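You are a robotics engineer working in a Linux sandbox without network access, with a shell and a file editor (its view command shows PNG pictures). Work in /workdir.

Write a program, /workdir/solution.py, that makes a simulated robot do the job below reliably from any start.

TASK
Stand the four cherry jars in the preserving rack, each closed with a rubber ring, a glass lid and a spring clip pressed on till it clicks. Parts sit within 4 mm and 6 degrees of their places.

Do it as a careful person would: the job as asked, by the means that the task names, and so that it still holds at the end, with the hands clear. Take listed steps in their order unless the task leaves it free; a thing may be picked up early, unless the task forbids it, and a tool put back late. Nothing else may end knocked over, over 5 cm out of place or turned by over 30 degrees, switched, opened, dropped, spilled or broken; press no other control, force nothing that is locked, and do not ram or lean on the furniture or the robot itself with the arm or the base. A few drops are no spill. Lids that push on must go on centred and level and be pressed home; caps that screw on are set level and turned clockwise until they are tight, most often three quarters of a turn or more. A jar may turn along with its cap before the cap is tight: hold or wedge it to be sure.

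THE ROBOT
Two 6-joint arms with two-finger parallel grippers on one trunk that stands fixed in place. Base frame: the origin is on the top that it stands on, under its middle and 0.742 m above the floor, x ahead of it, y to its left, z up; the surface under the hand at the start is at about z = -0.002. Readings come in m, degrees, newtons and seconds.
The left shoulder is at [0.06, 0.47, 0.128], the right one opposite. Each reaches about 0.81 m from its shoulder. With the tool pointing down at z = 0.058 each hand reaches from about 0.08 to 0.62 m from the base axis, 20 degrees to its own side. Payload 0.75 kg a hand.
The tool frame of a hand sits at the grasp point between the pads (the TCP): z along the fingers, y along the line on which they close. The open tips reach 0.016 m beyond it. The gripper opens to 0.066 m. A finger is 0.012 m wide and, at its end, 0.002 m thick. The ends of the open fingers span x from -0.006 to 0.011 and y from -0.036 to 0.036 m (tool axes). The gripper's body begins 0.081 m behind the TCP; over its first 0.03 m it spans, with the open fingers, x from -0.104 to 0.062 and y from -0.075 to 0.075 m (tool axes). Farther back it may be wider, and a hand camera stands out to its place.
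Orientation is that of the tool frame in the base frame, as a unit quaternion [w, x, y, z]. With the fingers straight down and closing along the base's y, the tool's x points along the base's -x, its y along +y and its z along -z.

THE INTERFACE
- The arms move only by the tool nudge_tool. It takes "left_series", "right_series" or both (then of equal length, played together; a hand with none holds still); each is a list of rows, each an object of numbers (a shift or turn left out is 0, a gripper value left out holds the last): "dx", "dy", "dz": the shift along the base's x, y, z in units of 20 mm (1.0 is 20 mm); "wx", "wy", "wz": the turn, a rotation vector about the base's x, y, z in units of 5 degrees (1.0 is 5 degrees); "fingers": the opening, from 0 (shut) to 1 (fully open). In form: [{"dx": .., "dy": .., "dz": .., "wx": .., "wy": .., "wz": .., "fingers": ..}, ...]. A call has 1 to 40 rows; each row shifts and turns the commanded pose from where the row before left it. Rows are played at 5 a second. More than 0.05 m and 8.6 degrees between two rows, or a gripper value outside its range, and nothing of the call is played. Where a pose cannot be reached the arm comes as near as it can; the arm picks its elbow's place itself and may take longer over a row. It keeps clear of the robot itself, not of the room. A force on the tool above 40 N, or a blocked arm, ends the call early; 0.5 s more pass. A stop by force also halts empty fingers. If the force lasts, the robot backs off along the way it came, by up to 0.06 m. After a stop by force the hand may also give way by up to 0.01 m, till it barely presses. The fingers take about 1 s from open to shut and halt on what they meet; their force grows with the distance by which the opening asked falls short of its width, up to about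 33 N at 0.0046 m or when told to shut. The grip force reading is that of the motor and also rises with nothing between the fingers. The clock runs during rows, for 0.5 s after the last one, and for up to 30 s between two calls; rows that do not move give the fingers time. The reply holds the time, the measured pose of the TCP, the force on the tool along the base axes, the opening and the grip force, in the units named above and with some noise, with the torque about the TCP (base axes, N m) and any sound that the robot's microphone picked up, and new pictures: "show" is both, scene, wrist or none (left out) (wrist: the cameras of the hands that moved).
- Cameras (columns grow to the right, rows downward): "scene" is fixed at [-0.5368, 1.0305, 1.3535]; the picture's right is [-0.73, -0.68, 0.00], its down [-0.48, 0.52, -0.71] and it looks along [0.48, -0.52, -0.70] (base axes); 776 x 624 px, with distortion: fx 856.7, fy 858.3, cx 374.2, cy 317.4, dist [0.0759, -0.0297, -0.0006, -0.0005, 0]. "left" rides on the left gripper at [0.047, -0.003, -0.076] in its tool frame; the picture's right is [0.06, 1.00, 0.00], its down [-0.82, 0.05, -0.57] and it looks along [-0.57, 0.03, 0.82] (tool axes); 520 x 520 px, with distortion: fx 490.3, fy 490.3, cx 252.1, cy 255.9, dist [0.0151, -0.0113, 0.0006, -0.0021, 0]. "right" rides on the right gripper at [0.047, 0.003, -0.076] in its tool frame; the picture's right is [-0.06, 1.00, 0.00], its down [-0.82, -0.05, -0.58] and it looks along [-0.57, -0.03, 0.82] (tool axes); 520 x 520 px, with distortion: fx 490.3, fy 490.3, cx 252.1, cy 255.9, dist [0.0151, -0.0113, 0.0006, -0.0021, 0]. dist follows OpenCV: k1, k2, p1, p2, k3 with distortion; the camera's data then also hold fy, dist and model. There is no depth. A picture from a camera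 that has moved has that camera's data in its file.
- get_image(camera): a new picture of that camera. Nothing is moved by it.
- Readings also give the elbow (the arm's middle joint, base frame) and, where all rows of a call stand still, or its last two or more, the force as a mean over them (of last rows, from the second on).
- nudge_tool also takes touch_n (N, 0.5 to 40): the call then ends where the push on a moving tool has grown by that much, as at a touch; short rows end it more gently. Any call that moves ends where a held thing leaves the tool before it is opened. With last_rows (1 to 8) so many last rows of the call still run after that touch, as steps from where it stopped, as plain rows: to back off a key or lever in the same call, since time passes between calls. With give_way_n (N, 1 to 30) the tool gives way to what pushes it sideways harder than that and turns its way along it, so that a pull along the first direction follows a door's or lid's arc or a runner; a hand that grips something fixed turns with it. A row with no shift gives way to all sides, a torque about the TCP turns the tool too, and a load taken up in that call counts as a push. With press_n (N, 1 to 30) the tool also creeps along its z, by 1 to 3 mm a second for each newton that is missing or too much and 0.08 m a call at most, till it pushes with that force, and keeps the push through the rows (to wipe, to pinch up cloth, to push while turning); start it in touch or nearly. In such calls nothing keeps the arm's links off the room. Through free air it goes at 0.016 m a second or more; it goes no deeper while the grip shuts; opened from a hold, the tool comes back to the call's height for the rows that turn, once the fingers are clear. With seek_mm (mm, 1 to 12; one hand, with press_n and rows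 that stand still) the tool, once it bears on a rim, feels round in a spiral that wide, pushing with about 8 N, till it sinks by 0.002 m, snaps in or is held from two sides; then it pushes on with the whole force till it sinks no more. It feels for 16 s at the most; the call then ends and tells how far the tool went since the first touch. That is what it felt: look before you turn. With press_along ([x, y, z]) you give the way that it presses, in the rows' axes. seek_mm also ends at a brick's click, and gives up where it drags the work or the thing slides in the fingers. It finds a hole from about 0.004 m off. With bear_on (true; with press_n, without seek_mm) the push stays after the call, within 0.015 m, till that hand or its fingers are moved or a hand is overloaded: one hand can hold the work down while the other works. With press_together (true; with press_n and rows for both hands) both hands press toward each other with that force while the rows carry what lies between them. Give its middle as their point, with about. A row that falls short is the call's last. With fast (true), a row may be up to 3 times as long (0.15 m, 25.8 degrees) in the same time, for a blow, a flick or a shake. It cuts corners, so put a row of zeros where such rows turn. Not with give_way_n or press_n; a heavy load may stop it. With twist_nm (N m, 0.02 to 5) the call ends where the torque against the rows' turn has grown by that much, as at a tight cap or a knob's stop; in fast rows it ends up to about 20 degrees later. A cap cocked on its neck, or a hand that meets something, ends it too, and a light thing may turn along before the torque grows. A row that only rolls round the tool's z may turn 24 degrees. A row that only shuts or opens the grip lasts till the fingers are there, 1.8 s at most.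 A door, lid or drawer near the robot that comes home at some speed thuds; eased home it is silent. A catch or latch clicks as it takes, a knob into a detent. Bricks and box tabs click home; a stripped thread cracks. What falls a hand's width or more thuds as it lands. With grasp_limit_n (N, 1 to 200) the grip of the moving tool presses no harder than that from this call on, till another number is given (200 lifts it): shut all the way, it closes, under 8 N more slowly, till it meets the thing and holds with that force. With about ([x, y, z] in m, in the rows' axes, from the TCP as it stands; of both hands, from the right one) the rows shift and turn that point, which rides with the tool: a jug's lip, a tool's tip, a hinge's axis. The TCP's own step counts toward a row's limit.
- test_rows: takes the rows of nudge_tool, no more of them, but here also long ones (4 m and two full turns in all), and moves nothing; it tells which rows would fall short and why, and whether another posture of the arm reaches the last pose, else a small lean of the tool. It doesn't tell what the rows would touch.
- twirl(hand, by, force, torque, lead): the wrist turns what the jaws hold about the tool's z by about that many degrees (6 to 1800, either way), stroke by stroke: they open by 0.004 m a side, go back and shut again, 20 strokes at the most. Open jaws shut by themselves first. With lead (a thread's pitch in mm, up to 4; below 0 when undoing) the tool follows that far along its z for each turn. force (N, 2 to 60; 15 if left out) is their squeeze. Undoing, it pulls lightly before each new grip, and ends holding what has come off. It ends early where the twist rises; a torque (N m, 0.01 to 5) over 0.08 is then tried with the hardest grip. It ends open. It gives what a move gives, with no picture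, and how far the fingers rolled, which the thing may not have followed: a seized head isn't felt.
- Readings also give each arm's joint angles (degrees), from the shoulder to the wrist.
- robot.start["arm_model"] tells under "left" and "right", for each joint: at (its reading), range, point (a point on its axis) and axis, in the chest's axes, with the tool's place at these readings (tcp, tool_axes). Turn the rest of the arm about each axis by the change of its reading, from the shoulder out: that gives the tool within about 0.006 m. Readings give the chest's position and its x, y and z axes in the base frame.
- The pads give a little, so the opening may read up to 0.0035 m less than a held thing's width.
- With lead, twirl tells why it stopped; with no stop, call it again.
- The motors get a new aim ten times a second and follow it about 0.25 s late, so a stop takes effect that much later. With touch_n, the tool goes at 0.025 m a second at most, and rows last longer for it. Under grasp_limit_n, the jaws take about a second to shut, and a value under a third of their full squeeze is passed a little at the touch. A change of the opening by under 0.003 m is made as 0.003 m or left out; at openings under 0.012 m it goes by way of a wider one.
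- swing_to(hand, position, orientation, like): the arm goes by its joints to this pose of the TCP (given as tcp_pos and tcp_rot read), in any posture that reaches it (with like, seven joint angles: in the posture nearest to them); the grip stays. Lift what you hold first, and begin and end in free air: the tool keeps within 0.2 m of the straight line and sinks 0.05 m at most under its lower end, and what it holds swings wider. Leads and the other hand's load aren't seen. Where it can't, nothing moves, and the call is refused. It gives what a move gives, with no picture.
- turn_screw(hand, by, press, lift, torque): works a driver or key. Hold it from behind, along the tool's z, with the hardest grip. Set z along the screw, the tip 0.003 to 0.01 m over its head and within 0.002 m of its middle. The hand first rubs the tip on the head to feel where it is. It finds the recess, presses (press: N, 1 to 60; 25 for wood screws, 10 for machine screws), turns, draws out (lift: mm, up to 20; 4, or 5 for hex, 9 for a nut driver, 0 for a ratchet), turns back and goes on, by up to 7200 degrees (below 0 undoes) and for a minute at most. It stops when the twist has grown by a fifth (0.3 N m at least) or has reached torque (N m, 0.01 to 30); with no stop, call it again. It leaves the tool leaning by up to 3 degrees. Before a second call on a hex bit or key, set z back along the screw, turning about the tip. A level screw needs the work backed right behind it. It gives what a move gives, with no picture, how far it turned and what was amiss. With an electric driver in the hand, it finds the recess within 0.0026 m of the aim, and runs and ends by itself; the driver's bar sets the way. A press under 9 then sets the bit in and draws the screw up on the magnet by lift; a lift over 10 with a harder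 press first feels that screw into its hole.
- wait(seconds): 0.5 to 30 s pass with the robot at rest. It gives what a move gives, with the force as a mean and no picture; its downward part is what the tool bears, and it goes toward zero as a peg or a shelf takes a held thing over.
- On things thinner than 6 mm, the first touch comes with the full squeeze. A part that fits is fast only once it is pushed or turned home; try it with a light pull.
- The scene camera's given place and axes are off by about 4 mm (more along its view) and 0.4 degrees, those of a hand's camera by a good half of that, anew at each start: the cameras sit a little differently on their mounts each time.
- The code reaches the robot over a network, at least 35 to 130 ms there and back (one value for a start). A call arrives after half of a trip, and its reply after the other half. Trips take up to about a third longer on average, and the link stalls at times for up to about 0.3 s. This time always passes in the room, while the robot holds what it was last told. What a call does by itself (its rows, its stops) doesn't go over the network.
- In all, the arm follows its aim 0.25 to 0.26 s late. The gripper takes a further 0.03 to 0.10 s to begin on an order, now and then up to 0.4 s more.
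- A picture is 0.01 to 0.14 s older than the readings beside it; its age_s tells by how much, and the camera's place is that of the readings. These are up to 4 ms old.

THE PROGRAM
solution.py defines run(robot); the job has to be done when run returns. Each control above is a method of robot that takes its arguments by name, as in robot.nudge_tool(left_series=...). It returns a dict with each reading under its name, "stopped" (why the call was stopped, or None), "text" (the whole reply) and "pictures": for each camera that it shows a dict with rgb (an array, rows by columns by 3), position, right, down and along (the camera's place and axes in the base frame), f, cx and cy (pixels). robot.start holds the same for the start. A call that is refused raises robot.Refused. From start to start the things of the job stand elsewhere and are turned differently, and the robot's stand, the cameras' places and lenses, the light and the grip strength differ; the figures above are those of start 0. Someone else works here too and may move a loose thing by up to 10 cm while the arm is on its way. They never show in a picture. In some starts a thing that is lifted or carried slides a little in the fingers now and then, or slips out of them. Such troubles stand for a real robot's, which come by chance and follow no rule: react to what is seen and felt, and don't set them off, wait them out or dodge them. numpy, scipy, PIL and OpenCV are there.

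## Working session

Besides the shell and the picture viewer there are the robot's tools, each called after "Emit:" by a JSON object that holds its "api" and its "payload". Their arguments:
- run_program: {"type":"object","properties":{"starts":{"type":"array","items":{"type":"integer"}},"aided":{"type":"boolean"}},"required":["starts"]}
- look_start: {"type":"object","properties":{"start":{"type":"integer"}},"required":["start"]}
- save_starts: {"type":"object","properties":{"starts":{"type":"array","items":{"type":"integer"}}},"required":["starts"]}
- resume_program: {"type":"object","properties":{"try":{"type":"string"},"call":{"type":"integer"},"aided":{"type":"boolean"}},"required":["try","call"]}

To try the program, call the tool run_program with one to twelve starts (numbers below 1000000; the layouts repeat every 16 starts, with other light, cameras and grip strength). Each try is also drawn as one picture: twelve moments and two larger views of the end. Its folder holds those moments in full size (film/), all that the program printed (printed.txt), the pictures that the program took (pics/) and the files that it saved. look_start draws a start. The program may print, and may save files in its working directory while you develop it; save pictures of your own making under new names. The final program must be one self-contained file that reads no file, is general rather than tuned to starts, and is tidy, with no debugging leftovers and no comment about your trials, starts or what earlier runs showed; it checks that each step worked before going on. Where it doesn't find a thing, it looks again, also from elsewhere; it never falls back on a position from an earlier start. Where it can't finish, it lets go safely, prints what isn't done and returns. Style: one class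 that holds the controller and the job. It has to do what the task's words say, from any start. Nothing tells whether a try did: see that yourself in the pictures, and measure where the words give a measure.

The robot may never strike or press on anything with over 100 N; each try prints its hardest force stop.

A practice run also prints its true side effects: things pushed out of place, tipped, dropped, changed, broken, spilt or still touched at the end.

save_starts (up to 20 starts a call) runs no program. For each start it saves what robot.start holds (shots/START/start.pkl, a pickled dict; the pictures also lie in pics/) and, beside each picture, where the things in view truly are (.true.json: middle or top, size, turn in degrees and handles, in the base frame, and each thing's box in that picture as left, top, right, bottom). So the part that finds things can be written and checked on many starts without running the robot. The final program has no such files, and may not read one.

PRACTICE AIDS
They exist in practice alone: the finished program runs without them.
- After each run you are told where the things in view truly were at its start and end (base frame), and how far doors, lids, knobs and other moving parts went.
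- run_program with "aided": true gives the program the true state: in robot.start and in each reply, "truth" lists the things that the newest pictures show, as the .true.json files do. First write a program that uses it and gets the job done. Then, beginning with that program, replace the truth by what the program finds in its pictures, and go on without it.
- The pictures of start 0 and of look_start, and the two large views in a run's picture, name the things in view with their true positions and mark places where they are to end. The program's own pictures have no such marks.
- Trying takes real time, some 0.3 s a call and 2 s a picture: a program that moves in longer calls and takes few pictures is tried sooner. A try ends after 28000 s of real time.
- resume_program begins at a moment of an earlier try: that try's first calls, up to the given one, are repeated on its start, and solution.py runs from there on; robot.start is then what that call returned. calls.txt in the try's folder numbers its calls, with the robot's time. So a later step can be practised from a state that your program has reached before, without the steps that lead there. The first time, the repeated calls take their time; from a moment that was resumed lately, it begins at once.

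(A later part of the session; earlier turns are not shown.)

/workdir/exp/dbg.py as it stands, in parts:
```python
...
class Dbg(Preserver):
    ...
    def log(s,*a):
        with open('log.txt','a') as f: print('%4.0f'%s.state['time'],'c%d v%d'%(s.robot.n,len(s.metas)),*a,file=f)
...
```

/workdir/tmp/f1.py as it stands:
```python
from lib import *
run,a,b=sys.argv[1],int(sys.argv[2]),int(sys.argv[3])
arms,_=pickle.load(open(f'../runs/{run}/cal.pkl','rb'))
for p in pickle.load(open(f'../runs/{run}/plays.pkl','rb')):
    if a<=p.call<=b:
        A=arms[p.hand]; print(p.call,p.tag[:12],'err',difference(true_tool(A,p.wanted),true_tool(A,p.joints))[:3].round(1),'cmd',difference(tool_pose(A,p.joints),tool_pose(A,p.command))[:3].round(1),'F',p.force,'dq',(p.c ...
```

Emit:
{"api": "run_program", "payload": {"starts": [16,18,19,20,25,26,28,30], "aided": true}}

```text
start 16: the program ran to its end; ended at 1600 s after 866 calls; force stops 0; side effects: none; picture: runs/024_start16/film.png
truly, at the start (base frame, m): preserving rack middle [0.386, -0.043, 0.056], turned -76.0 degrees; cherry jar middle [0.437, 0.167, 0.043], turned -85.0 degrees; rubber ring middle [0.266, -0.24, 0.024], turned -85.0 degrees; glass lid middle [0.501, -0.334, 0.013], turned -49.0 degrees; rubber ring middle [0.274, -0.337, 0.024], turned -85.0 degrees; glass lid middle [0.308, -0.29, 0.013], turned -178.0 degrees; cherry jar middle [0.415, 0.437, 0.035], turned 118.0 degrees; rubber ring middle [0.283, -0.435, 0.024], turned -85.0 degrees; glass lid middle [0.452, -0.204, 0.013], turned -37.0 degrees; cherry jar middle [0.338, 0.136, 0.043], turned 140.0 degrees; rubber ring middle [0.36, -0.231, 0.024], turned -85.0 degrees; glass lid middle [0.407, -0.379, 0.013],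 turned 107.0 degrees; spring clip middle [0.221, 0.412, 0.013], turned -173.0 degrees; spring clip middle [0.192, 0.113, 0.012], turned -13.0 degrees; spring clip middle [0.169, 0.211, 0.013], turned -81.0 degrees; spring clip middle [0.287, 0.405, 0.011], turned 84.0 degrees
truly, at the end (base frame, m): preserving rack middle [0.387, -0.044, 0.056], turned -76.0 degrees; cherry jar middle [0.354, -0.095, 0.043], turned -144.0 degrees; rubber ring middle [0.438, -0.074, 0.072], turned -100.0 degrees; glass lid middle [0.332, -0.013, 0.079], turned -169.0 degrees; cherry jar middle [0.418, 0.007, 0.043], turned 105.0 degrees; rubber ring middle [0.333, -0.012, 0.072], turned 51.0 degrees; glass lid middle [0.438, -0.073, 0.079], turned 17.0 degrees; cherry jar middle [0.333, -0.012, 0.043], turned 27.0 degrees; rubber ring middle [0.354, -0.095, 0.072], turned -35.0 degrees; glass lid middle [0.417, 0.007, 0.079], turned -7.0 degrees; cherry jar middle [0.438, -0.074, 0.043], turned -175.0 degrees; rubber ring middle [0.418, 0.007, 0.072], turned 125.0 degrees; glass lid middle [0.354, -0.094, 0.079], turned 108.0 degrees; spring clip middle [0.333, -0.012, 0.075], turned -76.0 degrees; spring clip middle [0.438, -0.074, 0.075], turned -73.0 degrees; spring clip middle [0.354, -0.095, 0.075], turned 104.0 degrees
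Jar 1: closed
Jar 2: closed
Jar 3: closed
Jar 4: closed
cpu 156 /workdir/runs/024_start16

start 18: the program ran to its end; ended at 1637 s after 840 calls; force stops 2, the hardest at 48 N; side effects: none; picture: runs/024_start18/film.png
truly, at the start (base frame, m): preserving rack middle [0.294, -0.041, 0.05], turned -87.0 degrees; cherry jar middle [0.438, 0.163, 0.038], turned -160.0 degrees; rubber ring middle [0.288, -0.21, 0.018], turned -84.0 degrees; glass lid middle [0.505, -0.4, 0.007], turned 20.0 degrees; cherry jar middle [0.385, 0.445, 0.033], turned -37.0 degrees; rubber ring middle [0.299, -0.308, 0.018], turned -84.0 degrees; glass lid middle [0.364, -0.289, 0.007], turned 85.0 degrees; cherry jar middle [0.282, 0.262, 0.038], turned 86.0 degrees; rubber ring middle [0.31, -0.405, 0.018], turned -84.0 degrees; glass lid middle [0.485, -0.203, 0.007], turned -141.0 degrees; cherry jar middle [0.332, 0.171, 0.038], turned -84.0 degrees; rubber ring middle [0.383, -0.2, 0.018], turned -84.0 degrees; glass lid middle [0.366, -0.477, -0.001], turned 134.0 degrees; spring clip middle [0.146, 0.305, 0.004], turned -12.0 degrees; spring clip middle [0.184, 0.233, 0.008], turned 148.0 degrees; spring clip middle [0.207, 0.153, 0.008], turned -13.0 degrees
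truly, at the end (base frame, m): preserving rack middle [0.294, -0.041, 0.05], turned -87.0 degrees; cherry jar middle [0.255, -0.085, 0.038], turned -24.0 degrees; rubber ring middle [0.336, 0.004, 0.066], turned 120.0 degrees; glass lid middle [0.252, 0.001, 0.074], turned -84.0 degrees; cherry jar middle [0.251, 0.0, 0.038], turned -171.0 degrees; rubber ring middle [0.339, -0.08, 0.066], turned -142.0 degrees; glass lid middle [0.336, 0.003, 0.074], turned -64.0 degrees; cherry jar middle [0.336, 0.004, 0.038], turned -47.0 degrees; rubber ring middle [0.255, -0.085, 0.066], turned -40.0 degrees; glass lid middle [0.339, -0.081, 0.074], turned 132.0 degrees; cherry jar middle [0.339, -0.08, 0.038], turned 113.0 degrees; rubber ring middle [0.252, 0.001, 0.066], turned 31.0 degrees; glass lid middle [0.255, -0.084, 0.074], turned -29.0 degrees; spring clip middle [0.255, -0.085, 0.07], turned -87.0 degrees; spring clip middle [0.339, -0.08, 0.07], turned 94.0 degrees; spring clip middle [0.336, 0.004, 0.07], turned 93.0 degrees
629 s: the lid has been moved
751 s: the fingers do not get round the lid
761 s: a lid is not where it was seen
994 s: stopped in row 7 (left hand): the force on the tool passed its limit at 48 N (the readings are from after the stop); the commanded pose is now the measured one
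1210 s: stopped in row 7 (left hand): the force on the tool passed its limit at 48 N (the readings are from after the stop); the commanded pose is now the measured one
1630 s: a part does not sit in its place
Jar 1: closed
Jar 2: closed
Jar 3: NOT DONE, it lacks clip, the click
Jar 4: closed
cpu 160 /workdir/runs/024_start18

start 19: the program ran to its end; ended at 1701 s after 966 calls; force stops 1, the hardest at 46 N; side effects: none; picture: runs/024_start19/film.png
truly, at the start (base frame, m): preserving rack middle [0.389, -0.047, 0.049], turned -89.0 degrees; cherry jar middle [0.45, 0.116, 0.037], turned 172.0 degrees; rubber ring middle [0.292, -0.24, 0.018], turned -81.0 degrees; glass lid middle [0.557, -0.457, 0.003], turned -85.0 degrees; cherry jar middle [0.474, 0.253, 0.037], turned -48.0 degrees; rubber ring middle [0.308, -0.336, 0.018], turned -81.0 degrees; glass lid middle [0.527, -0.307, 0.006], turned 37.0 degrees; cherry jar middle [0.394, 0.379, 0.037], turned 144.0 degrees; rubber ring middle [0.323, -0.433, 0.018], turned -81.0 degrees; glass lid middle [0.447, -0.209, 0.006], turned -54.0 degrees; cherry jar middle [0.341, 0.143, 0.037], turned 51.0 degrees; rubber ring middle [0.386, -0.225, 0.018], turned -81.0 degrees; glass lid middle [0.437, -0.361, 0.006], turned -53.0 degrees; spring clip middle [0.183, 0.344, 0.005], turned 28.0 degrees; spring clip middle [0.174, 0.249, 0.003], turned -159.0 degrees; spring clip middle [0.158, 0.053, -0.001], turned 156.0 degrees
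truly, at the end (base frame, m): preserving rack middle [0.398, -0.052, 0.049], turned -90.0 degrees; cherry jar middle [0.441, -0.094, 0.037], turned 98.0 degrees; rubber ring middle [0.357, -0.01, 0.066], turned -143.0 degrees; glass lid middle [0.44, -0.095, 0.073], turned -55.0 degrees; cherry jar middle [0.44, -0.008, 0.037], turned 29.0 degrees; rubber ring middle [0.441, -0.094, 0.066], turned 65.0 degrees; glass lid middle [0.358, -0.01, 0.073], turned -84.0 degrees; cherry jar middle [0.357, -0.009, 0.037], turned 25.0 degrees; rubber ring middle [0.357, -0.095, 0.066], turned 125.0 degrees; glass lid middle [0.439, -0.008, 0.073], turned -24.0 degrees; cherry jar middle [0.357, -0.094, 0.037], turned 175.0 degrees; rubber ring middle [0.44, -0.009, 0.066], turned 147.0 degrees; glass lid middle [0.357, -0.094, 0.073], turned -35.0 degrees; spring clip middle [0.357, -0.094, 0.069], turned -89.0 degrees; spring clip middle [0.44, -0.008, 0.069], turned 90.0 degrees; spring clip middle [0.441, -0.094, 0.069], turned 89.0 degrees
781 s: the lid has been moved
836 s: a lid is not where it was seen
1255 s: stopped in row 1 (right hand): the force on the tool passed its limit at 46 N (the readings are from after the stop); the commanded pose is now the measured one
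1289 s: a part does not sit in its place
1306 s: the fingers do not get round the clip
1694 s: the fingers do not get round the clip
Jar 1: closed
Jar 2: closed
Jar 3: NOT DONE, it lacks clip, the click
Jar 4: closed
cpu 157 /workdir/runs/024_start19

start 20: the program ran to its end; ended at 1853 s after 968 calls; force stops 0; side effects: none; picture: runs/024_start20/film.png
truly, at the start (base frame, m): preserving rack middle [0.368, 0.031, 0.047], turned -4.0 degrees; cherry jar middle [0.494, 0.226, 0.035], turned -95.0 degrees; rubber ring middle [0.246, -0.138, 0.015], turned -94.0 degrees; glass lid middle [0.383, -0.368, 0.004], turned -10.0 degrees; cherry jar middle [0.404, 0.498, 0.031], turned 63.0 degrees; rubber ring middle [0.239, -0.236, 0.015], turned -94.0 degrees; glass lid middle [0.295, -0.196, 0.004], turned -13.0 degrees; cherry jar middle [0.436, 0.363, 0.035], turned 172.0 degrees; rubber ring middle [0.232, -0.333, 0.015], turned -94.0 degrees; glass lid middle [0.426, -0.144, 0.004], turned 12.0 degrees; cherry jar middle [0.4, 0.235, 0.035], turned -95.0 degrees; rubber ring middle [0.341, -0.145, 0.015], turned -94.0 degrees; glass lid middle [0.302, -0.286, 0.004], turned -151.0 degrees; spring clip middle [0.244, 0.263, 0.002], turned -157.0 degrees; spring clip middle [0.572, 0.436, 0.001], turned -84.0 degrees; preserving fittings board middle [0.334, -0.243, 0.004], turned -94.0 degrees
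truly, at the end (base frame, m): preserving rack middle [0.37, 0.028, 0.047], turned -4.0 degrees; cherry jar middle [0.324, -0.01, 0.035], turned 51.0 degrees; rubber ring middle [0.33, 0.075, 0.063], turned 112.0 degrees; glass lid middle [0.324, -0.01, 0.071], turned -179.0 degrees; cherry jar middle [0.33, 0.075, 0.035], turned -64.0 degrees; rubber ring middle [0.407, -0.016, 0.063], turned -176.0 degrees; glass lid middle [0.33, 0.075, 0.071], turned -47.0 degrees; cherry jar middle [0.415, 0.066, 0.035], turned -12.0 degrees; rubber ring middle [0.324, -0.01, 0.063], turned 97.0 degrees; glass lid middle [0.415, 0.067, 0.071], turned 38.0 degrees; cherry jar middle [0.408, -0.016, 0.035], turned 49.0 degrees; rubber ring middle [0.414, 0.067, 0.063], turned -88.0 degrees; glass lid middle [0.407, -0.015, 0.071], turned -129.0 degrees; spring clip middle [0.415, 0.066, 0.067], turned -95.0 degrees; spring clip middle [0.324, -0.01, 0.067], turned -97.0 degrees; spring clip middle [0.408, -0.016, 0.067], turned 86.0 degrees
1584 s: a clip is not where it was seen
Jar 1: closed
Jar 2: closed
Jar 3: closed
Jar 4: closed
cpu 190 /workdir/runs/024_start20

start 25: the program ran to its end; ended at 2042 s after 1045 calls; force stops 1, the hardest at 40 N; side effects: none; picture: runs/024_start25/film.png
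truly, at the start (base frame, m): preserving rack middle [0.335, 0.08, 0.048], turned -91.0 degrees; cherry jar middle [0.445, 0.229, 0.036], turned 9.0 degrees; rubber ring middle [0.247, -0.1, 0.016], turned -91.0 degrees; glass lid middle [0.441, -0.376, -0.003], turned -50.0 degrees; cherry jar middle [0.421, 0.362, 0.036], turned 3.0 degrees; rubber ring middle [0.246, -0.198, 0.016], turned -91.0 degrees; glass lid middle [0.353, -0.211, 0.005], turned -110.0 degrees; cherry jar middle [0.406, 0.564, 0.018], turned -13.0 degrees; rubber ring middle [0.244, -0.296, 0.016], turned -91.0 degrees; glass lid middle [0.404, -0.109, 0.005], turned -43.0 degrees; cherry jar middle [0.329, 0.26, 0.036], turned -97.0 degrees; rubber ring middle [0.342, -0.102, 0.016], turned -91.0 degrees; glass lid middle [0.328, -0.362, 0.002], turned -177.0 degrees; spring clip middle [0.232, 0.468, 0.006], turned 146.0 degrees; spring clip middle [0.232, 0.349, 0.006], turned 74.0 degrees; spring clip middle [0.147, 0.247, -0.002], turned -134.0 degrees
truly, at the end (base frame, m): preserving rack middle [0.335, 0.081, 0.048], turned -91.0 degrees; cherry jar middle [0.291, 0.04, 0.036], turned 45.0 degrees; rubber ring middle [0.291, 0.04, 0.064], turned 29.0 degrees; glass lid middle [0.379, 0.039, 0.072], turned -36.0 degrees; cherry jar middle [0.379, 0.124, 0.036], turned -104.0 degrees; rubber ring middle [0.379, 0.038, 0.064], turned 40.0 degrees; glass lid middle [0.292, 0.04, 0.072], turned -140.0 degrees; cherry jar middle [0.291, 0.126, 0.036], turned 142.0 degrees; rubber ring middle [0.292, 0.124, 0.064], turned -129.0 degrees; glass lid middle [0.38, 0.125, 0.072], turned -148.0 degrees; cherry jar middle [0.378, 0.038, 0.036], turned 68.0 degrees; rubber ring middle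 [0.379, 0.125, 0.064], turned -41.0 degrees; glass lid middle [0.291, 0.126, 0.072], turned -72.0 degrees; spring clip middle [0.379, 0.124, 0.068], turned -90.0 degrees; spring clip middle [0.229, 0.348, 0.006], turned 75.0 degrees; spring clip middle [0.378, 0.038, 0.068], turned 90.0 degrees
666 s: stopped in row 7 (left hand): the held thing left the tool; the commanded pose is now the measured one
783 s: the fingers do not get round the ring
1175 s: the lid has been moved
1292 s: a lid is not where it was seen
1708 s: stopped in row 6 (left hand): the force on the tool passed its limit at 40 N (the readings are from after the stop); the commanded pose is now the measured one
2021 s: stopped in row 6 (left hand): the arm was blocked (hand on something outside); the commanded pose is now the measured one
Jar 1: closed
Jar 2: closed
Jar 3: NOT DONE, it lacks clip, the click
Jar 4: closed
cpu 211 /workdir/runs/024_start25

start 26: the program ran to its end; ended at 1671 s after 843 calls; force stops 0; side effects: none; picture: runs/024_start26/film.png
truly, at the start (base frame, m): preserving rack middle [0.401, -0.006, 0.053], turned 174.0 degrees; cherry jar middle [0.466, 0.179, 0.041], turned -91.0 degrees; rubber ring middle [0.22, -0.172, 0.022], turned -93.0 degrees; glass lid middle [0.449, -0.336, 0.01], turned 68.0 degrees; cherry jar middle [0.572, 0.289, 0.024], turned 71.0 degrees; rubber ring middle [0.214, -0.27, 0.022], turned -93.0 degrees; glass lid middle [0.347, -0.286, 0.01], turned -22.0 degrees; cherry jar middle [0.433, 0.417, 0.041], turned -79.0 degrees; rubber ring middle [0.208, -0.368, 0.022], turned -93.0 degrees; glass lid middle [0.409, -0.183, 0.01], turned -93.0 degrees; cherry jar middle [0.371, 0.212, 0.041], turned 112.0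 degrees; rubber ring middle [0.315, -0.178, 0.022], turned -93.0 degrees; glass lid middle [0.317, -0.398, 0.01], turned 0.0 degrees; spring clip middle [0.225, 0.411, 0.009], turned -31.0 degrees; spring clip middle [0.121, 0.159, 0.003], turned 121.0 degrees; spring clip middle [0.272, 0.267, 0.011], turned 154.0 degrees
truly, at the end (base frame, m): preserving rack middle [0.401, -0.006, 0.053], turned 174.0 degrees; cherry jar middle [0.44, -0.054, 0.041], turned -27.0 degrees; rubber ring middle [0.364, 0.041, 0.07], turned 64.0 degrees; glass lid middle [0.44, -0.054, 0.077], turned 62.0 degrees; cherry jar middle [0.448, 0.033, 0.041], turned -72.0 degrees; rubber ring middle [0.44, -0.054, 0.07], turned -177.0 degrees; glass lid middle [0.364, 0.041, 0.077], turned -27.0 degrees; cherry jar middle [0.364, 0.041, 0.041], turned -55.0 degrees; rubber ring middle [0.355, -0.044, 0.07], turned 127.0 degrees; glass lid middle [0.454, 0.027, 0.08], turned 14.0 degrees; cherry jar middle [0.355, -0.044, 0.041], turned -134.0 degrees; rubber ring middle [0.447, 0.034, 0.07], turned -109.0 degrees; glass lid middle [0.355, -0.043, 0.077], turned 54.0 degrees; spring clip middle [0.225, 0.411, 0.009], turned -31.0 degrees; spring clip middle [0.355, -0.044, 0.073], turned -94.0 degrees; spring clip middle [0.44, -0.054, 0.073], turned -96.0 degrees
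1310 s: a part does not sit in its place
1330 s: a lid is not where it was seen
1402 s: no lid is to be seen
1502 s: no lid is to be seen
1592 s: no lid is to be seen
1671 s: no lid is to be seen
Jar 1: NOT DONE, it lacks lid, clip, the click
Jar 2: closed
Jar 3: NOT DONE, it lacks clip, the click
Jar 4: closed
cpu 188 /workdir/runs/024_start26

start 28: the program ran to its end; ended at 1903 s after 890 calls; force stops 2, the hardest at 44 N; side effects: none; picture: runs/024_start28/film.png
truly, at the start (base frame, m): preserving rack middle [0.333, 0.041, 0.051], turned -92.0 degrees; cherry jar middle [0.44, 0.206, 0.039], turned 26.0 degrees; rubber ring middle [0.25, -0.152, 0.019], turned -92.0 degrees; glass lid middle [0.469, -0.428, 0.004], turned -118.0 degrees; cherry jar middle [0.376, 0.294, 0.039], turned -82.0 degrees; rubber ring middle [0.247, -0.25, 0.019], turned -92.0 degrees; glass lid middle [0.353, -0.212, 0.008], turned 105.0 degrees; cherry jar middle [0.573, 0.428, 0.021], turned -95.0 degrees; rubber ring middle [0.244, -0.348, 0.019], turned -92.0 degrees; glass lid middle [0.44, -0.157, 0.008], turned -92.0 degrees; cherry jar middle [0.355, 0.21, 0.039], turned -92.0 degrees; rubber ring middle [0.345, -0.154, 0.019], turned -92.0 degrees; glass lid middle [0.431, -0.322, 0.008], turned 175.0 degrees; spring clip middle [0.213, 0.43, 0.006], turned -106.0 degrees; spring clip middle [0.257, 0.182, 0.009], turned 179.0 degrees; spring clip middle [0.291, 0.317, 0.009], turned 74.0 degrees
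truly, at the end (base frame, m): preserving rack middle [0.242, 0.057, 0.051], turned -93.0 degrees; cherry jar middle [0.196, 0.016, 0.039], turned -126.0 degrees; rubber ring middle [0.287, 0.096, 0.067], turned 172.0 degrees; glass lid middle [0.196, 0.017, 0.075], turned -151.0 degrees; cherry jar middle [0.287, 0.096, 0.039], turned 95.0 degrees; rubber ring middle [0.201, 0.101, 0.067], turned -36.0 degrees; glass lid middle [0.288, 0.096, 0.075], turned -124.0 degrees; cherry jar middle [0.202, 0.1, 0.039], turned -112.0 degrees; rubber ring middle [0.196, 0.016, 0.067], turned 124.0 degrees; glass lid middle [0.201, 0.1, 0.075], turned -95.0 degrees; cherry jar middle [0.282, 0.012, 0.039], turned -171.0 degrees; rubber ring middle [0.283, 0.012, 0.067], turned -30.0 degrees; glass lid middle [0.283, 0.012, 0.075], turned 67.0 degrees; spring clip middle [0.202, 0.1, 0.071], turned 87.0 degrees; spring clip middle [0.282, 0.012, 0.071], turned 86.0 degrees; spring clip middle [0.287, 0.096, 0.071], turned 89.0 degrees
1688 s: stopped in row 6 (left hand): the force on the tool passed its limit at 44 N (the readings are from after the stop); the commanded pose is now the measured one
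1747 s: stopped in row 6 (left hand): the force on the tool passed its limit at 41 N (the readings are from after the stop); the commanded pose is now the measured one
Jar 1: closed
Jar 2: closed
Jar 3: closed
Jar 4: closed
cpu 208 /workdir/runs/024_start28

start 30: the program ran to its end; ended at 1995 s after 1011 calls; force stops 1, the hardest at 40 N; side effects: none; picture: runs/024_start30/film.png
truly, at the start (base frame, m): preserving rack middle [0.366, 0.088, 0.052], turned -91.0 degrees; cherry jar middle [0.438, 0.269, 0.04], turned -87.0 degrees; rubber ring middle [0.254, -0.098, 0.021], turned -90.0 degrees; glass lid middle [0.45, -0.355, 0.007], turned 91.0 degrees; cherry jar middle [0.306, 0.572, 0.023], turned -6.0 degrees; rubber ring middle [0.254, -0.196, 0.021], turned -90.0 degrees; glass lid middle [0.432, -0.234, 0.009], turned 127.0 degrees; cherry jar middle [0.438, 0.533, 0.036], turned -53.0 degrees; rubber ring middle [0.254, -0.294, 0.021], turned -90.0 degrees; glass lid middle [0.435, -0.091, 0.009], turned 158.0 degrees; cherry jar middle [0.318, 0.291, 0.04], turned 78.0 degrees; rubber ring middle [0.349, -0.098, 0.021], turned -90.0 degrees; glass lid middle [0.316, -0.253, 0.009], turned 162.0 degrees; spring clip middle [0.243, 0.358, 0.017], turned -87.0 degrees; spring clip middle [0.179, 0.321, 0.007], turned -140.0 degrees; spring clip middle [0.484, 0.435, 0.008], turned 7.0 degrees
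truly, at the end (base frame, m): preserving rack middle [0.366, 0.088, 0.052], turned -91.0 degrees; cherry jar middle [0.406, 0.044, 0.04], turned 78.0 degrees; rubber ring middle [0.326, 0.13, 0.069], turned -142.0 degrees; glass lid middle [0.407, 0.044, 0.076], turned -88.0 degrees; cherry jar middle [0.325, 0.131, 0.04], turned -141.0 degrees; rubber ring middle [0.407, 0.045, 0.069], turned 16.0 degrees; glass lid middle [0.326, 0.131, 0.076], turned 155.0 degrees; cherry jar middle [0.411, 0.13, 0.04], turned 95.0 degrees; rubber ring middle [0.322, 0.045, 0.069], turned 178.0 degrees; glass lid middle [0.411, 0.13, 0.076], turned 68.0 degrees; cherry jar middle [0.323, 0.046, 0.04], turned -101.0 degrees; rubber ring middle [0.411, 0.13, 0.069], turned -150.0 degrees; glass lid middle [0.323, 0.045, 0.076], turned 153.0 degrees; spring clip middle [0.411, 0.13, 0.072], turned -91.0 degrees; spring clip middle [0.406, 0.044, 0.072], turned -90.0 degrees; spring clip middle [0.323, 0.046, 0.072], turned -90.0 degrees
617 s: stopped in row 2 (left hand): the held thing left the tool; the commanded pose is now the measured one
1102 s: the lid has been moved
1166 s: a lid is not where it was seen
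1670 s: stopped in row 6 (left hand): the force on the tool passed its limit at 40 N (the readings are from after the stop); the commanded pose is now the measured one
Jar 1: closed
Jar 2: closed
Jar 3: closed
Jar 4: closed
cpu 204 /workdir/runs/024_start30
```

```bash
cd /workdir
W=175 ./lg 024_start18 615 762 "creep put\|sits ring\|fingers"; W=175 ./lg 024_start18 978 996;  W=175 ./lg 024_start18 1195 1211; W=175 ./lg 024_start18 1590 1640
```

```text
 626 c311 v103 locate lid sc0.45 (483.6 -208.6 7.5 t0.4 y-0) TRUE d[-1.4 -5.6 0.5] t0 y-141
 626 c311 v103 plan lid right 2 cost=[0 0 0] goals=1 (337.1 1.2 73.9 t0.0 y92) 
 629 c313 v104 pre s0.00 step=[0 0 0 0 0 0] 
 629 c313 v104 TROUBLE the lid has been moved 
 640 c320 v106 locate lid sc0.45 (361.4 -293.0 7.2 t0.3 y-0) TRUE d[-2.6 -4.0 0.2] t0 y85
 640 c320 v106 plan lid right 2 cost=[0 0.7 0] goals=1 (337.1 1.2 73.9 t0.0 y92) 
 644 c322 v107 pre s0.71 step=[0.2 0 0 0 0 0] 
 646 c323 v107 creep take 1 [0.2 -0.2 1.0] F [0.2 0 2.2]
 648 c324 v107 creep take 1 [0.4 0 1.1] F [0.1 0.7 1.2]
 660 c332 v109 held lid s0.39 step=[0.3 0 0 0 0 0] before=0.39 step0=[0.3 0 0] (337.4 1.0 96.6 t0.1 y-104) TRUE d[1.4 -3.0 -0.4] t0 y-64
 679 c342 v111 sits lid s0.42 sc0.25 off=[0.6 -0.2 0.6] (337.1 0.6 73.7 t0.6 y92) TRUE d[1.1 -3.4 -0.3] t0 y-64
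 688 c346 v113 locate lid sc0.50 (501.2 -405.9 7.6 t0.4 y-0) TRUE d[-3.8 -5.9 0.6] t0 y20
 688 c346 v113 plan lid right 2 cost=[0 0 0] goals=1 (252.0 -1.3 73.9 t0.0 y92) 
 694 c348 v114 pre s0.67 step=[-0.1 0 0 0 0 0] 
 696 c349 v114 creep take 1 [-0.3 0 1.7] F [1.1 0.2 1.7]
 699 c352 v114 creep take 3 [0.4 -0.2 -0.1] F [4.9 0 -0.7]
 718 c361 v116 held lid s0.45 step=[0.9 -0.3 -0.2 0.2 0.6 0] before=0.44 step0=[0.9 -0.3 0] (251.8 -1.8 97.2 t0.1 y137) TRUE d[1.8 -1.8 0.2] t0 y-83
 732 c371 v118 sits lid s0.42 sc0.26 off=[0.8 0 0.6] (337.0 0.3 73.9 t0.6 y92) TRUE d[1.0 -3.7 -0.1] t0 y-64
 732 c371 v118 sits lid s0.46 sc0.29 off=[0.3 0.1 0.9] (252.1 -1.6 73.9 t0.9 y92) TRUE d[1.1 -2.6 -0.1] t0 y-83
 742 c375 v120 locate lid sc0.49 (360.8 -481.0 -0.3 t0.3 y-0) TRUE d[-5.2 -4.0 0.7] t0 y134
 742 c375 v120 plan lid right 2 cost=[0 0 0] goals=1 (339.8 -85.1 73.9 t0.0 y92) 
 747 c377 v121 pre s0.71 step=[0.2 0.1 0 0 0 0] 
 749 c378 v121 creep take 1 [-0.1 -0.5 1.5] F [-0.1 -0.6 1.4]
 751 c379 v121 creep take 1 [0.6 -0.7 4.8] F [-3.9 -0.3 18.5]
 761 c386 v123 locate lid sc0.00 (511.3 -167.0 4.0 t8.3 y0) TRUE d[30.3 132.0 -3.0] t0 y-139
 761 c386 v123 TROUBLE a lid is not where it was seen 
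 980 c503 v162 creep take 3 [0.4 -0.4 0.4] F [0 2.1 -1.0]
 982 c504 v162 fingers take 2.4 20.5 [-0.6 -0.7 0.2]
 991 c511 v164 held clip s0.11 step=[13.8 0 0.1 0 35.3 0] before=0.00 step0=[0 0 0] (268.8 172.7 23.5 t46.5 y90) TRUE d[11.8 -1.3 -11.5] t12 y-91
 994 c512 v164 TEXT left follow line (287.7 190.7 51.3 t97.7 y-25) ['stopped in row 7 (left hand): the force on the tool passed its limit at 48 N (the readings are from after 
 994 c512 v164 TROUBLE stopped in row 7 (left hand): the force on the tool passed its limit at 48 N (the readings are from after the stop)
1208 c615 v185 held clip s0.15 step=[12.4 0 1.0 0 37.5 -0.1] before=0.00 step0=[0 0 0] (352.1 250.0 27.6 t48.5 y-0) TRUE d[145.1 98.0 19.6] t90 y-13
1210 c616 v185 TEXT left follow line (408.7 229.8 48.2 t99.9 y-80) ['stopped in row 7 (left hand): the force on the tool passed its limit at 48 N (the readings are from after 
1210 c616 v185 TROUBLE stopped in row 7 (left hand): the force on the tool passed its limit at 48 N (the readings are from after the stop)
1590 c812 v223 creep take 1 [-0.4 1.0 -0.7] F [-0.2 -0.1 0.9]
1592 c814 v223 creep take 2 [-0.3 0.4 -1.1] F [-2.9 2.0 0.9]
1594 c815 v223 fingers take 13.2 17.5 [0.2 0 0]
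1604 c822 v225 held clip s0.42 step=[-0.2 0.1 0.2 0.2 -0.3 0.1] before=0.41 step0=[-0.1 0.1 0] (251.6 -1.0 107.1 t0.3 y92) TRUE d[-3.4 84.0 37.1] t0 y-87
1607 c825 v225 creep put_on 3 [0.8 0.2 -0.7] F [-0.5 2.1 -0.6]
1609 c826 v225 creep put_on 1 [0.8 -0.3 -0.3] F [0.9 -1.1 2.3]
1610 c827 v225 fingers let_go 29.5 0.1 [-2.3 -1.1 -0.4]
1624 c833 v227 sits clip s0.60 sc0.36 off=[0.5 -1.1 0.8] (337.4 0.6 70.2 t0.1 y92) TRUE d[1.4 -3.4 0.2] t0 y93
1624 c833 v227 sits clip s0.55 sc0.31 off=[2.1 -1.2 2.3] (339.7 -83.2 70.2 t0.3 y94) TRUE d[0.7 -3.2 0.2] t0 y94
1624 c833 v227 sits clip s0.54 sc0.31 off=[0.5 0 8.7] (252.4 -1.9 71.4 t1.2 y83) TRUE d[-2.6 83.1 1.4] t0 y-87
1624 c833 v227 sits clip s0.56 sc0.32 off=[0.9 -1.1 1.1] (255.1 -86.7 70.3 t0.4 y93) TRUE d[0.1 -1.7 0.3] t0 y-87
1630 c837 v229 sits clip s0.55 sc0.32 off=[0.4 0.3 8.7] (252.5 -1.8 71.6 t1.2 y83) TRUE d[-2.5 83.2 1.6] t0 y-87
1630 c837 v229 TROUBLE a part does not sit in its place 
```

```bash
cd /workdir && W=175 ./lg 024_start19 1215 1310 "sits lid\|pre s"; echo; W=175 ./lg 024_start19 1675 1700 "sits lid"; echo;  W=175 ./lg 024_start20 1540 1590 "sits \|creep"; echo; W=175 ./lg 024_start25 640 668 "sits "; W=175 ./lg 024_start25 755 830 "sits "
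```

```text
1216 c653 v187 creep put_on 2 [-0.3 -0.8 -0.2] F [-4.1 4.1 1.5]
1217 c654 v187 fingers let_go 30.2 0.1 [2.6 1.0 0.1]
1232 c660 v189 sits clip s0.36 sc0.15 off=[1.9 -1.4 0.3] (435.3 -85.7 68.6 t0.2 y90) TRUE d[4.3 4.3 -0.4] t0 y89
1232 c660 v189 sits clip s0.54 sc0.30 off=[2.4 -1.6 1.2] (351.2 -85.8 68.4 t0.6 y91) TRUE d[-79.8 4.2 -0.6] t0 y89
1238 c662 v189 fingers press 0.0 25.6 [-1.0 -1.0 0.1]
1246 c666 v189 creep press 3 [-0.2 -0.6 0.3] F [1.2 1.3 -2.1]
1248 c668 v189 push 8 False step=[-1.0 -0.9 1.2 0.1 -0.2 0.1] force=[-1.4 -1.6 5.7] 
1249 c669 v189 push 12 False step=[-0.8 -0.9 1.2 0 -0.2 0] force=[-0.8 -1.6 8.6] 
1250 c670 v189 push 16 False step=[-0.8 -0.8 1.1 -0.1 0 -0.1] force=[-2.5 -3.9 13.4] 
1251 c671 v189 push 20 False step=[-0.4 -0.2 1.3 0 -0.2 0] force=[-3.0 -3.3 16.4] 
1252 c672 v189 push 24 False step=[0.4 0.2 1.2 0.4 -0.1 0] force=[-2.9 -4.2 19.9] 
1252 c673 v189 push 28 False step=[0.4 0.1 1.1 0.2 0.1 0] force=[-2.9 -4.5 21.6] 
1253 c674 v189 push 32 False step=[0.4 0 0.9 0.2 0.1 0] force=[2.2 2.1 37.9] 
1254 c675 v189 push 36 False step=[0.4 0 0.9 0.2 0.1 0] force=[1.7 -0.4 38.2] 
1255 c676 v189 TEXT right follow line (355.7 -85.4 97.0 t179.5 y-180) ['stopped in row 1 (right hand): the force on the tool passed its limit at 46 N (the readings are from af
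1255 c676 v189 TROUBLE stopped in row 1 (right hand): the force on the tool passed its limit at 46 N (the readings are from after the stop)
1258 c679 v189 fingers press 0.0 25.6 [0 0 0]
1263 c682 v189 creep press 1 [0.5 -0.5 0.9] F [0.7 0 0.7]
1264 c684 v189 push 8 False step=[0.4 -0.4 1.6 -0.3 -0.2 0.1] force=[-1.1 -2.4 8.6] 
1265 c685 v189 push 12 False step=[0.5 -0.4 1.4 0 0 -0.1] force=[-1.9 -3.7 10.6] 
1266 c686 v189 push 16 False step=[0.6 -0.5 1.4 0 0 -0.1] force=[0.2 -0.2 16.9] 
1267 c687 v189 push 20 False step=[0.6 -0.4 1.3 0 0 -0.1] force=[0.6 -0.9 22.7] 
1268 c688 v189 push 24 False step=[0.7 -0.4 1.2 0.1 -0.1 0.1] force=[-0.2 -1.2 26.6] 
1268 c689 v189 push 28 False step=[0.7 -0.4 1.1 0.1 -0.1 0.2] force=[0.6 0.1 32.9] 
1269 c690 v189 push 32 False step=[0.7 -0.3 1.2 0.1 -0.2 0.1] force=[-0.1 -2.6 33.1] 
1270 c691 v189 push 36 False step=[0.6 -0.4 1.2 0.1 -0.2 0.1] force=[1.5 -2.3 34.9] 
1271 c692 v189 push 40 False step=[0.6 -0.4 1.2 0.1 -0.2 0.1] force=[0.5 -2.0 35.2] 
1283 c699 v191 sits clip s0.55 sc0.33 off=[2.3 -1.6 0.3] (435.4 -85.1 68.4 t0.3 y90) TRUE d[4.4 4.9 -0.6] t0 y89
1283 c699 v191 sits clip s0.59 sc0.35 off=[4.9 -1.9 2.0] (353.5 -84.5 68.1 t0.2 y92) TRUE d[-77.5 5.5 -0.9] t0 y89
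1289 c703 v193 sits clip s0.60 sc0.35 off=[4.7 -1.6 2.0] (353.3 -84.7 68.4 t0.4 y92) TRUE d[-77.7 5.3 -0.6] t0 y89
1289 c703 v193 TROUBLE a part does not sit in its place 
1297 c709 v195 locate clip sc0.31 (353.4 -84.4 68.0 t0.3 y92) TRUE d[-77.6 5.6 -1.0] t0 y89
1297 c709 v195 plan clip right 6 cost=[0.3 0.4 0] goals=1 (435.0 -0.3 70.0 t0.0 y90) 
1304 c713 v196 creep take 1 [-0.8 -0.2 0] F [1.0 0.4 1.3]
1306 c715 v196 creep take 2 [0.9 1.9 6.8] F [-4.5 -5.8 10.5]
1306 c715 v196 TROUBLE the fingers do not get round the clip 

1676 c950 v237 sits clip s0.44 sc0.21 off=[1.0 -1.7 0.3] (442.9 -3.8 68.3 t0.3 y90) TRUE d[2.9 5.2 -0.7] t0 y90
1676 c950 v237 sits clip s0.55 sc0.34 off=[1.7 -1.7 0.6] (444.9 -89.8 68.3 t0.5 y90) TRUE d[3.9 4.2 -0.7] t0 y89
1676 c950 v237 sits clip s0.57 sc0.34 off=[0.4 -1.8 1.4] (360.3 -92.7 68.2 t0.1 y92) TRUE d[4.3 3.3 -0.8] t0 y-89
1682 c954 v239 locate clip sc0.34 (360.3 -92.7 67.9 t0.2 y92) TRUE d[4.3 3.3 -1.1] t0 y-89
1682 c954 v239 plan clip right 5 cost=[0.1 0.1 0] goals=1 (361.3 -5.8 70.0 t0.0 y90) 
1686 c956 v240 pre s0.58 step=[0.1 0.1 0 0 0 0.1] 
1690 c959 v240 creep take 2 [-0.4 0.2 -0.9] F [1.9 2.7 -0.7]
1694 c962 v240 creep take 3 [0 2.0 4.3] F [-1.5 -0.4 18.9]
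1694 c962 v240 TROUBLE the fingers do not get round the clip 

1547 c805 v204 pre s0.61 step=[0.2 -0.2 0 0 0 0] 
1557 c812 v204 fingers take 2.5 20.4 [-0.1 0.3 -0.2]
1568 c819 v206 held clip s0.10 step=[8.1 0 -1.1 0 33.1 -0.1] before=0.00 step0=[-0.1 0 0] (492.6 381.7 29.8 t43.8 y0) TRUE d[77.6 315.7 -37.2] t0 y-95
1571 c821 v206 fingers let_go 13.7 0.2 [0.3 -0.3 0.8]
1584 c827 v208 locate clip sc0.02 (483.5 347.5 6.0 t82.5 y14) TRUE d[68.5 281.5 -61.0] t0 y-95
1584 c827 v208 TROUBLE a clip is not where it was seen 

 649 c308 v97 pre s0.69 step=[0.3 -0.1 0.1 0 0 0] 
 655 c312 v97 creep take 3 [0.6 0.3 0.1] F [-0.5 6.4 0.2]
 657 c314 v97 creep take 2 [-0.5 0 0.5] F [1.4 -5.9 0.1]
 659 c315 v97 fingers take 5.7 17.2 [-0.2 0.8 -0.7]
 666 c320 v97 TEXT left follow travel (168.3 -54.4 151.8 t179.1 y174) ['heard: thud', 'stopped in row 7 (left hand): the held thing left the tool
 666 c320 v97 TROUBLE stopped in row 7 (left hand): the held thing left the tool
 769 c372 v121 locate ring sc0.61 (144.8 -99.5 -7.9 t0.5 y0) TRUE d[2.8 0.5 0.1] t0 y-115
 769 c372 v121 plan ring right 7 cost=[3.0 1.3 0] goals=1 (294.5 124.9 64.4 t0.0 y89) 
 774 c374 v122 pre s0.81 step=[-0.3 0.1 0 0 0 0] 
 781 c380 v122 creep take 5 [0.3 0.9 -0.1] F [1.2 2.5 -0.9]
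 783 c381 v122 creep take 1 [-0.6 0.6 2.2] F [-3.1 -8.9 8.6]
 783 c381 v122 TROUBLE the fingers do not get round the ring 
 796 c389 v124 locate ring sc0.52 (248.0 -197.3 16.2 t1.0 y-0) TRUE d[2.0 0.7 0.2] t0 y-91
 796 c389 v124 plan ring right 0 cost=[5.2 17.1 14.0] goals=9 (188.0 60.0 -7.6 t0.0 y0) 
 806 c391 v125 pre s0.74 step=[0.2 0.1 0 0 0 0] 
 811 c395 v125 creep take 4 [-0.1 -0.2 -2.2] F [-0.2 0 -2.4]
 816 c399 v125 creep take 4 [-0.3 -0.1 -0.6] F [1.4 2.0 -1.2]
```

```bash
cd /workdir/tmp && cat > f3.py <<'EOF'
import re,sys,glob
for f in sorted(glob.glob(f'../runs/{sys.argv[1]}_start*/log.txt')):
    L=open(f).read().split('\n')
    for i,l in enumerate(L):
        if 'held clip' in l and 'put_on' in L[i+2]+L[i+3]:
            j=next(k for k in range(i,len(L)) if 'let_go' in L[k]); x,y=map(float,re.findall(r'frame=\((\S+) (\S+)',l)[0])
            e=next((k for k in range(j,len(L)) if 'locate' in L[k]),len(L))
            S=[m for m in L[j:e] if 'sits clip' in m and abs(float(re.findall(r'frame=\((\S+)',m)[0])-x)<20 and abs(float(re.findall(r'frame=\(\S+ (\S+)',m)[0])-y)<20]
            P=[m.split()[4] for m in L[j:e] if ' push ' in m and 'True' in m]
            print(f[17:19],l.split()[0],'(%.0f %.0f)'%(x,y),re.findall(r't\S+ y\S+\)',l)[0],re.findall(r'\[.*',L[j-1])[0],re.findall(r'\[.*',L[j])[0],*[re.findall(r'off=(\[.*?\])',m)[0] for m in S[:2]],P[:1])
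EOF
python3 f3.py 024; grep "rack share" ../runs/024_start19/log.txt | awk '{gsub(/\[|\]|step=|share=/,""); if ($6*$6+$7*$7>1.5 || $11*$11>1) printf "%s:%s(%s,%s,%s) ", $1,$5,$6,$7,$11}'
```

```text
16 991 (444 -68) t0.9 y-75) [1.1 -0.9 -0.9] F [3.1 -2.6 9.4] [-0.8 0.9 0.1] [1.3 -0.2 2.4] [1.1 -1.8 2.0] ['28']
16 1202 (361 -88) t0.1 y105) [0.6 0.8 -0.3] F [1.0 -0.3 -0.1] [-0.9 -0.4 0.3] [2.4 -0.2 0.6] [2.2 -1.6 0.5] ['16']
16 1358 (418 14) t0.3 y105) [-0.4 0.2 0.7] F [1.2 -2.2 2.5] [-0.2 0.3 -0.9] [1.3 -0.5 1.6] [1.7 -1.5 1.2] ['16']
16 1545 (337 -9) t0.9 y-75) [-0.1 0.5 -0.7] F [0.1 0.5 1.9] [3.1 0.5 0] [2.7 -0.2 0.3] [2.7 -1.3 0.2] ['24']
18 1098 (338 -86) t0.2 y91) [0.1 -0.3 0] F [0.1 -0.7 1.1] [0.6 0.1 0.1] [1.9 0.1 2.5] [2.0 -1.4 1.8] ['20']
18 1316 (254 -87) t0.6 y-89) [0.2 0.5 0.2] F [2.5 -7.4 1.2] [0.1 -0.2 -0.7] [1.2 0.5 1.1] [0.8 -1.0 1.1] ['16']
18 1460 (338 -0) t0.5 y91) [0.2 -0.2 0.4] F [-2.6 4.9 -1.7] [0.4 0.2 0] [0.6 -0.3 1.2] [0.5 -1.3 0.8] ['20']
18 1604 (252 -1) t0.3 y92) [0.8 -0.3 -0.3] F [0.9 -1.1 2.3] [-2.3 -1.1 -0.4] [0.5 0 8.7] [0.4 0.3 8.7] []
19 1060 (436 -88) t0.7 y89) [0 0.5 0.1] F [0.7 0.6 0.8] [2.7 -0.4 -1.4] [1.1 -0.1 0.5] [2.2 -1.3 0.5] ['20']
19 1208 (350 -86) t0.9 y90) [-0.3 -0.8 -0.2] F [-4.1 4.1 1.5] [2.6 1.0 0.1] [2.4 -1.6 1.2] [4.9 -1.9 2.0] []
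19 1454 (440 -4) t0.5 y-90) [0.6 -0.9 -0.4] F [5.4 -6.1 0.2] [-0.1 0.6 2.1] [1.4 -0.6 0.7] [1.4 -1.5 0.4] ['20']
19 1586 (352 -91) t1.4 y90) [0.7 -0.8 0.8] F [-0.2 0.5 3.3] [-1.0 -0.5 -0.3] [0.3 -0.4 1.3] [0.4 -1.8 1.4] ['24']
19 1598 (354 -88) t16.9 y90) [0.7 -0.8 0.8] F [-0.2 0.5 3.3] [-1.0 -0.5 -0.3] [0.3 -0.4 1.3] [0.4 -1.8 1.4] ['24']
19 1610 (354 -90) t11.9 y90) [0.7 -0.8 0.8] F [-0.2 0.5 3.3] [-1.0 -0.5 -0.3] [0.3 -0.4 1.3] [0.4 -1.8 1.4] ['24']
19 1622 (354 -89) t18.2 y90) [0.7 -0.8 0.8] F [-0.2 0.5 3.3] [-1.0 -0.5 -0.3] [0.3 -0.4 1.3] [0.4 -1.8 1.4] ['24']
20 1141 (404 -16) t0.9 y-94) [-0.5 -0.7 1.5] F [-3.4 4.9 -1.8] [1.0 0.7 0] [1.2 -0.2 0.7] [0.8 -1.4 0.5] ['24']
20 1287 (323 -12) t0.6 y86) [-1.6 1.6 -0.9] F [-1.1 -1.2 11.1] [-0.7 -0.4 0.3] [1.3 -1.7 2.9] [1.4 -1.2 3.0] ['8']
20 1423 (410 67) t0.3 y86) [0.3 -0.6 1.5] F [-2.4 3.2 0.6] [0 0 -1.4] [0.7 -0.3 1.5] [0.7 -1.2 1.2] ['8']
20 1800 (330 73) t0.3 y87) [-0.3 0.1 1.3] F [0.7 -1.2 1.5] [-0.1 0 -0.5] [0.3 0.1 0.2] [0.9 -1.3 0.1] ['20']
25 1615 (378 36) t1.1 y-91) [0.8 0.6 -0.1] F [1.7 -2.3 2.3] [-0.5 -0.4 -0.2] [0.8 -0.6 0.6] [0.9 -1.8 0.9] ['16']
25 1803 (294 39) t1.4 y-91) [-0.1 0.3 2.0] F [1.1 -1.1 1.9] [1.1 0.5 -0.7] [0.5 -0.3 0.4] [0.9 -1.5 0.4] ['24']
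25 1931 (380 124) t0.2 y89) [0.5 0.4 1.2] F [0 -0.9 0.5] [-0.2 0.3 -1.9] [0.4 -0.6 0.8] [0.3 -1.4 0.9] ['24']
26 1109 (441 -52) t0.2 y-96) [-0.1 0 1.6] F [0.8 0.7 1.2] [-1.1 0.3 -1.9] [0.2 -0.7 0.3] [0.8 -1.1 0.3] ['28']
26 1256 (356 -44) t2.0 y-96) [0 0.3 0.3] F [-3.3 -3.6 -1.2] [0.2 0.3 0] [1.2 -0.1 2.2] [1.0 -0.9 2.1] ['20']
28 1255 (286 12) t0.9 y-93) [1.0 -0.6 0.8] F [0.8 -1.3 0.7] [0.8 0.4 -1.4] [0.7 -0.7 1.2] [0.4 -1.6 1.2] ['20']
28 1428 (200 17) t0.8 y-93) [0.7 -0.4 -0.1] F [-1.2 4.8 -0.4] [-0.1 0.1 0] [0.5 0 0.8] [0.5 -1.3 0.6] ['16']
28 1555 (291 96) t1.4 y-93) [-0.9 -0.1 0.1] F [-0.2 -0.3 1.4] [0.2 -0.1 -0.3] [0.8 -0.2 2.0] [0.5 -1.5 1.8] ['20']
28 1853 (201 99) t0.4 y-93) [0.5 -0.2 1.0] F [0.5 -0.1 0.7] [-1.0 0 -1.6] [1.6 -0.4 0.3] [1.3 -1.6 1.2] ['24']
30 1375 (411 50) t1.0 y90) [0.1 -0.9 -0.5] F [1.6 -1.4 5.1] [0.2 0.4 0.1] [2.1 -0.4 0.2] [2.3 -1.6 0.5] ['24']
30 1575 (324 47) t0.3 y90) [1.0 -0.2 -0.1] F [0.6 -0.8 1.5] [-0.2 -0.4 -0.4] [0.5 0 0.4] [0.6 -1.0 0.5] ['20']
30 1817 (413 134) t0.5 y90) [0.3 0.8 -0.3] F [-0.3 0.3 1.6] [-1.8 -0.6 -0.3] [0.2 0.2 0.8] [0.3 -1.6 0.9] ['8']
30 1941 (328 136) t0.3 y90) [0.4 -0.2 0.2] F [0.5 -0.8 2.1] [-0.4 0.1 -0.9] [1.0 0 1.6] [0.6 -1.1 1.6] ['28']
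1622:0.26(1.0,1.0,0.1) 1646:0.42(9.5,-4.9,0) 
```

```bash
cd /workdir/tmp && python3 f1.py 024_start19 650 655 | cut -c1-150; python3 f1.py 024_start18 823 828 | cut -c1-150; grep -n "let_go" ../runs/024_start16/log.txt | tail -1; python3 - <<'EOF'
import re,glob,numpy as np,collections
D=collections.defaultdict(list)
for f in glob.glob('../runs/024_start*/log.txt'):
    for l in open(f):
        m=re.search(r'fingers (\w+) (\S+) \S+ \[(.*)\]',l)
        if m: D[m[1],round(float(m[2])/10)].append(np.linalg.norm(np.array(m[3].split(),float)[:2]))
for k,v in sorted(D.items()): print(k,len(v),np.percentile(v,[50,75,90,100]).round(1))
EOF
```

```text
650 follow/line/ err [ 0.2  1.  -0.4] cmd [-4.2 -3.1 35.6] F [2.2, -4.1, 0.1] dq [-0.5 -3.2  0.   0.1 -0.5 -0.3] q [ -60.   48.   37.  -11.   78. -150
651 follow/line/ err [-0.9 -0.4 -2.9] cmd [-3.  -2.1 38.3] F [4.4, -7.0, 0.2] dq [-0.4 -3.2 -0.6  0.4  0.2 -0.6] q [ -60.   48.   37.  -11.   77. -150
652 follow/line/ err [-0.8 -1.2  1.2] cmd [-1.  -1.9 34.2] F [4.2, -7.0, 1.0] dq [-0.3 -3.1 -0.1  0.5 -0.1 -0.7] q [ -60.   48.   42.  -11.   72. -149
653 follow/line/ err [-0.3 -0.8 -0.2] cmd [ 0.2 -2.  13.3] F [-4.1, 4.1, 1.5] dq [-0.2 -0.6 -1.2  0.6  0.6 -0.8] q [ -60.   48.   42.  -11.   72. -149
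655 follow/line/ err [ 1.1 -0.3 -0.9] cmd [-1.3 -0.3 39.3] F [2.3, -3.9, -0.5] dq [-0.2 -3.  -1.4  0.2  0.8 -0.3] q [ -59.   44.   43.  -11.   75. -15
823 follow/line/ err [-0.9  0.6 -0.3] cmd [ 1.6 -0.6  3.2] F [0.4, -0.7, 0.6] dq [ 0.2 -0.1 -0.4 -0.1  0.1  0.5] q [ -68.   31.   65.    2.   86. -157
824 follow/line/ err [-0.4  0.9 -0.9] cmd [ 2.6 -2.9  8.1] F [-1.7, 5.2, -1.8] dq [ 0.2 -0.2 -1.3 -0.1  0.4  0.7] q [ -68.   32.   65.    2.   86. -15
825 follow/line/ err [ 0.8  0.2 -0.7] cmd [ 1.8 -2.9  8.5] F [-0.5, 2.1, -0.6] dq [ 0.1 -0.3 -1.2 -0.1  0.4  0.2] q [ -68.   32.   64.    2.   86. -15
826 follow/line/ err [ 0.8 -0.3 -0.3] cmd [-1.2 -1.5  3.8] F [0.9, -1.1, 2.3] dq [-0.2 -0.3 -0.2  0.   0.1 -0. ] q [ -68.   33.   68.    2.   81. -157
828 follow/line/ err [0.3 0.8 1.8] cmd [ 1.2 -2.2 26. ] F [-0.3, 0.7, -2.0] dq [-0.1 -2.2 -1.2  0.2  0.3 -0.2] q [ -68.   31.   62.    1.   88. -156.]
380:1550 c840 v208   fingers let_go 29.4 0.0 [3.1 0.5 0]
('let_go', 1) 47 [0.4 0.7 1.  1.6]
('let_go', 2) 17 [0.5 1.  1.6 2. ]
('let_go', 3) 29 [0.6 1.2 2.6 3.1]
('let_go', 6) 1 [1.1 1.1 1.1 1.1]
('let_go', 7) 97 [0.4 0.6 0.8 3.4]
('press', 0) 29 [0.3 0.6 1.1 1.4]
('take', 0) 47 [0.7 1.  1.3 2.5]
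('take', 1) 48 [0.7 1.2 1.8 2. ]
('take', 5) 34 [0.4 0.8 1.1 1.1]
('take', 6) 32 [0.7 1.1 1.4 2.4]
```

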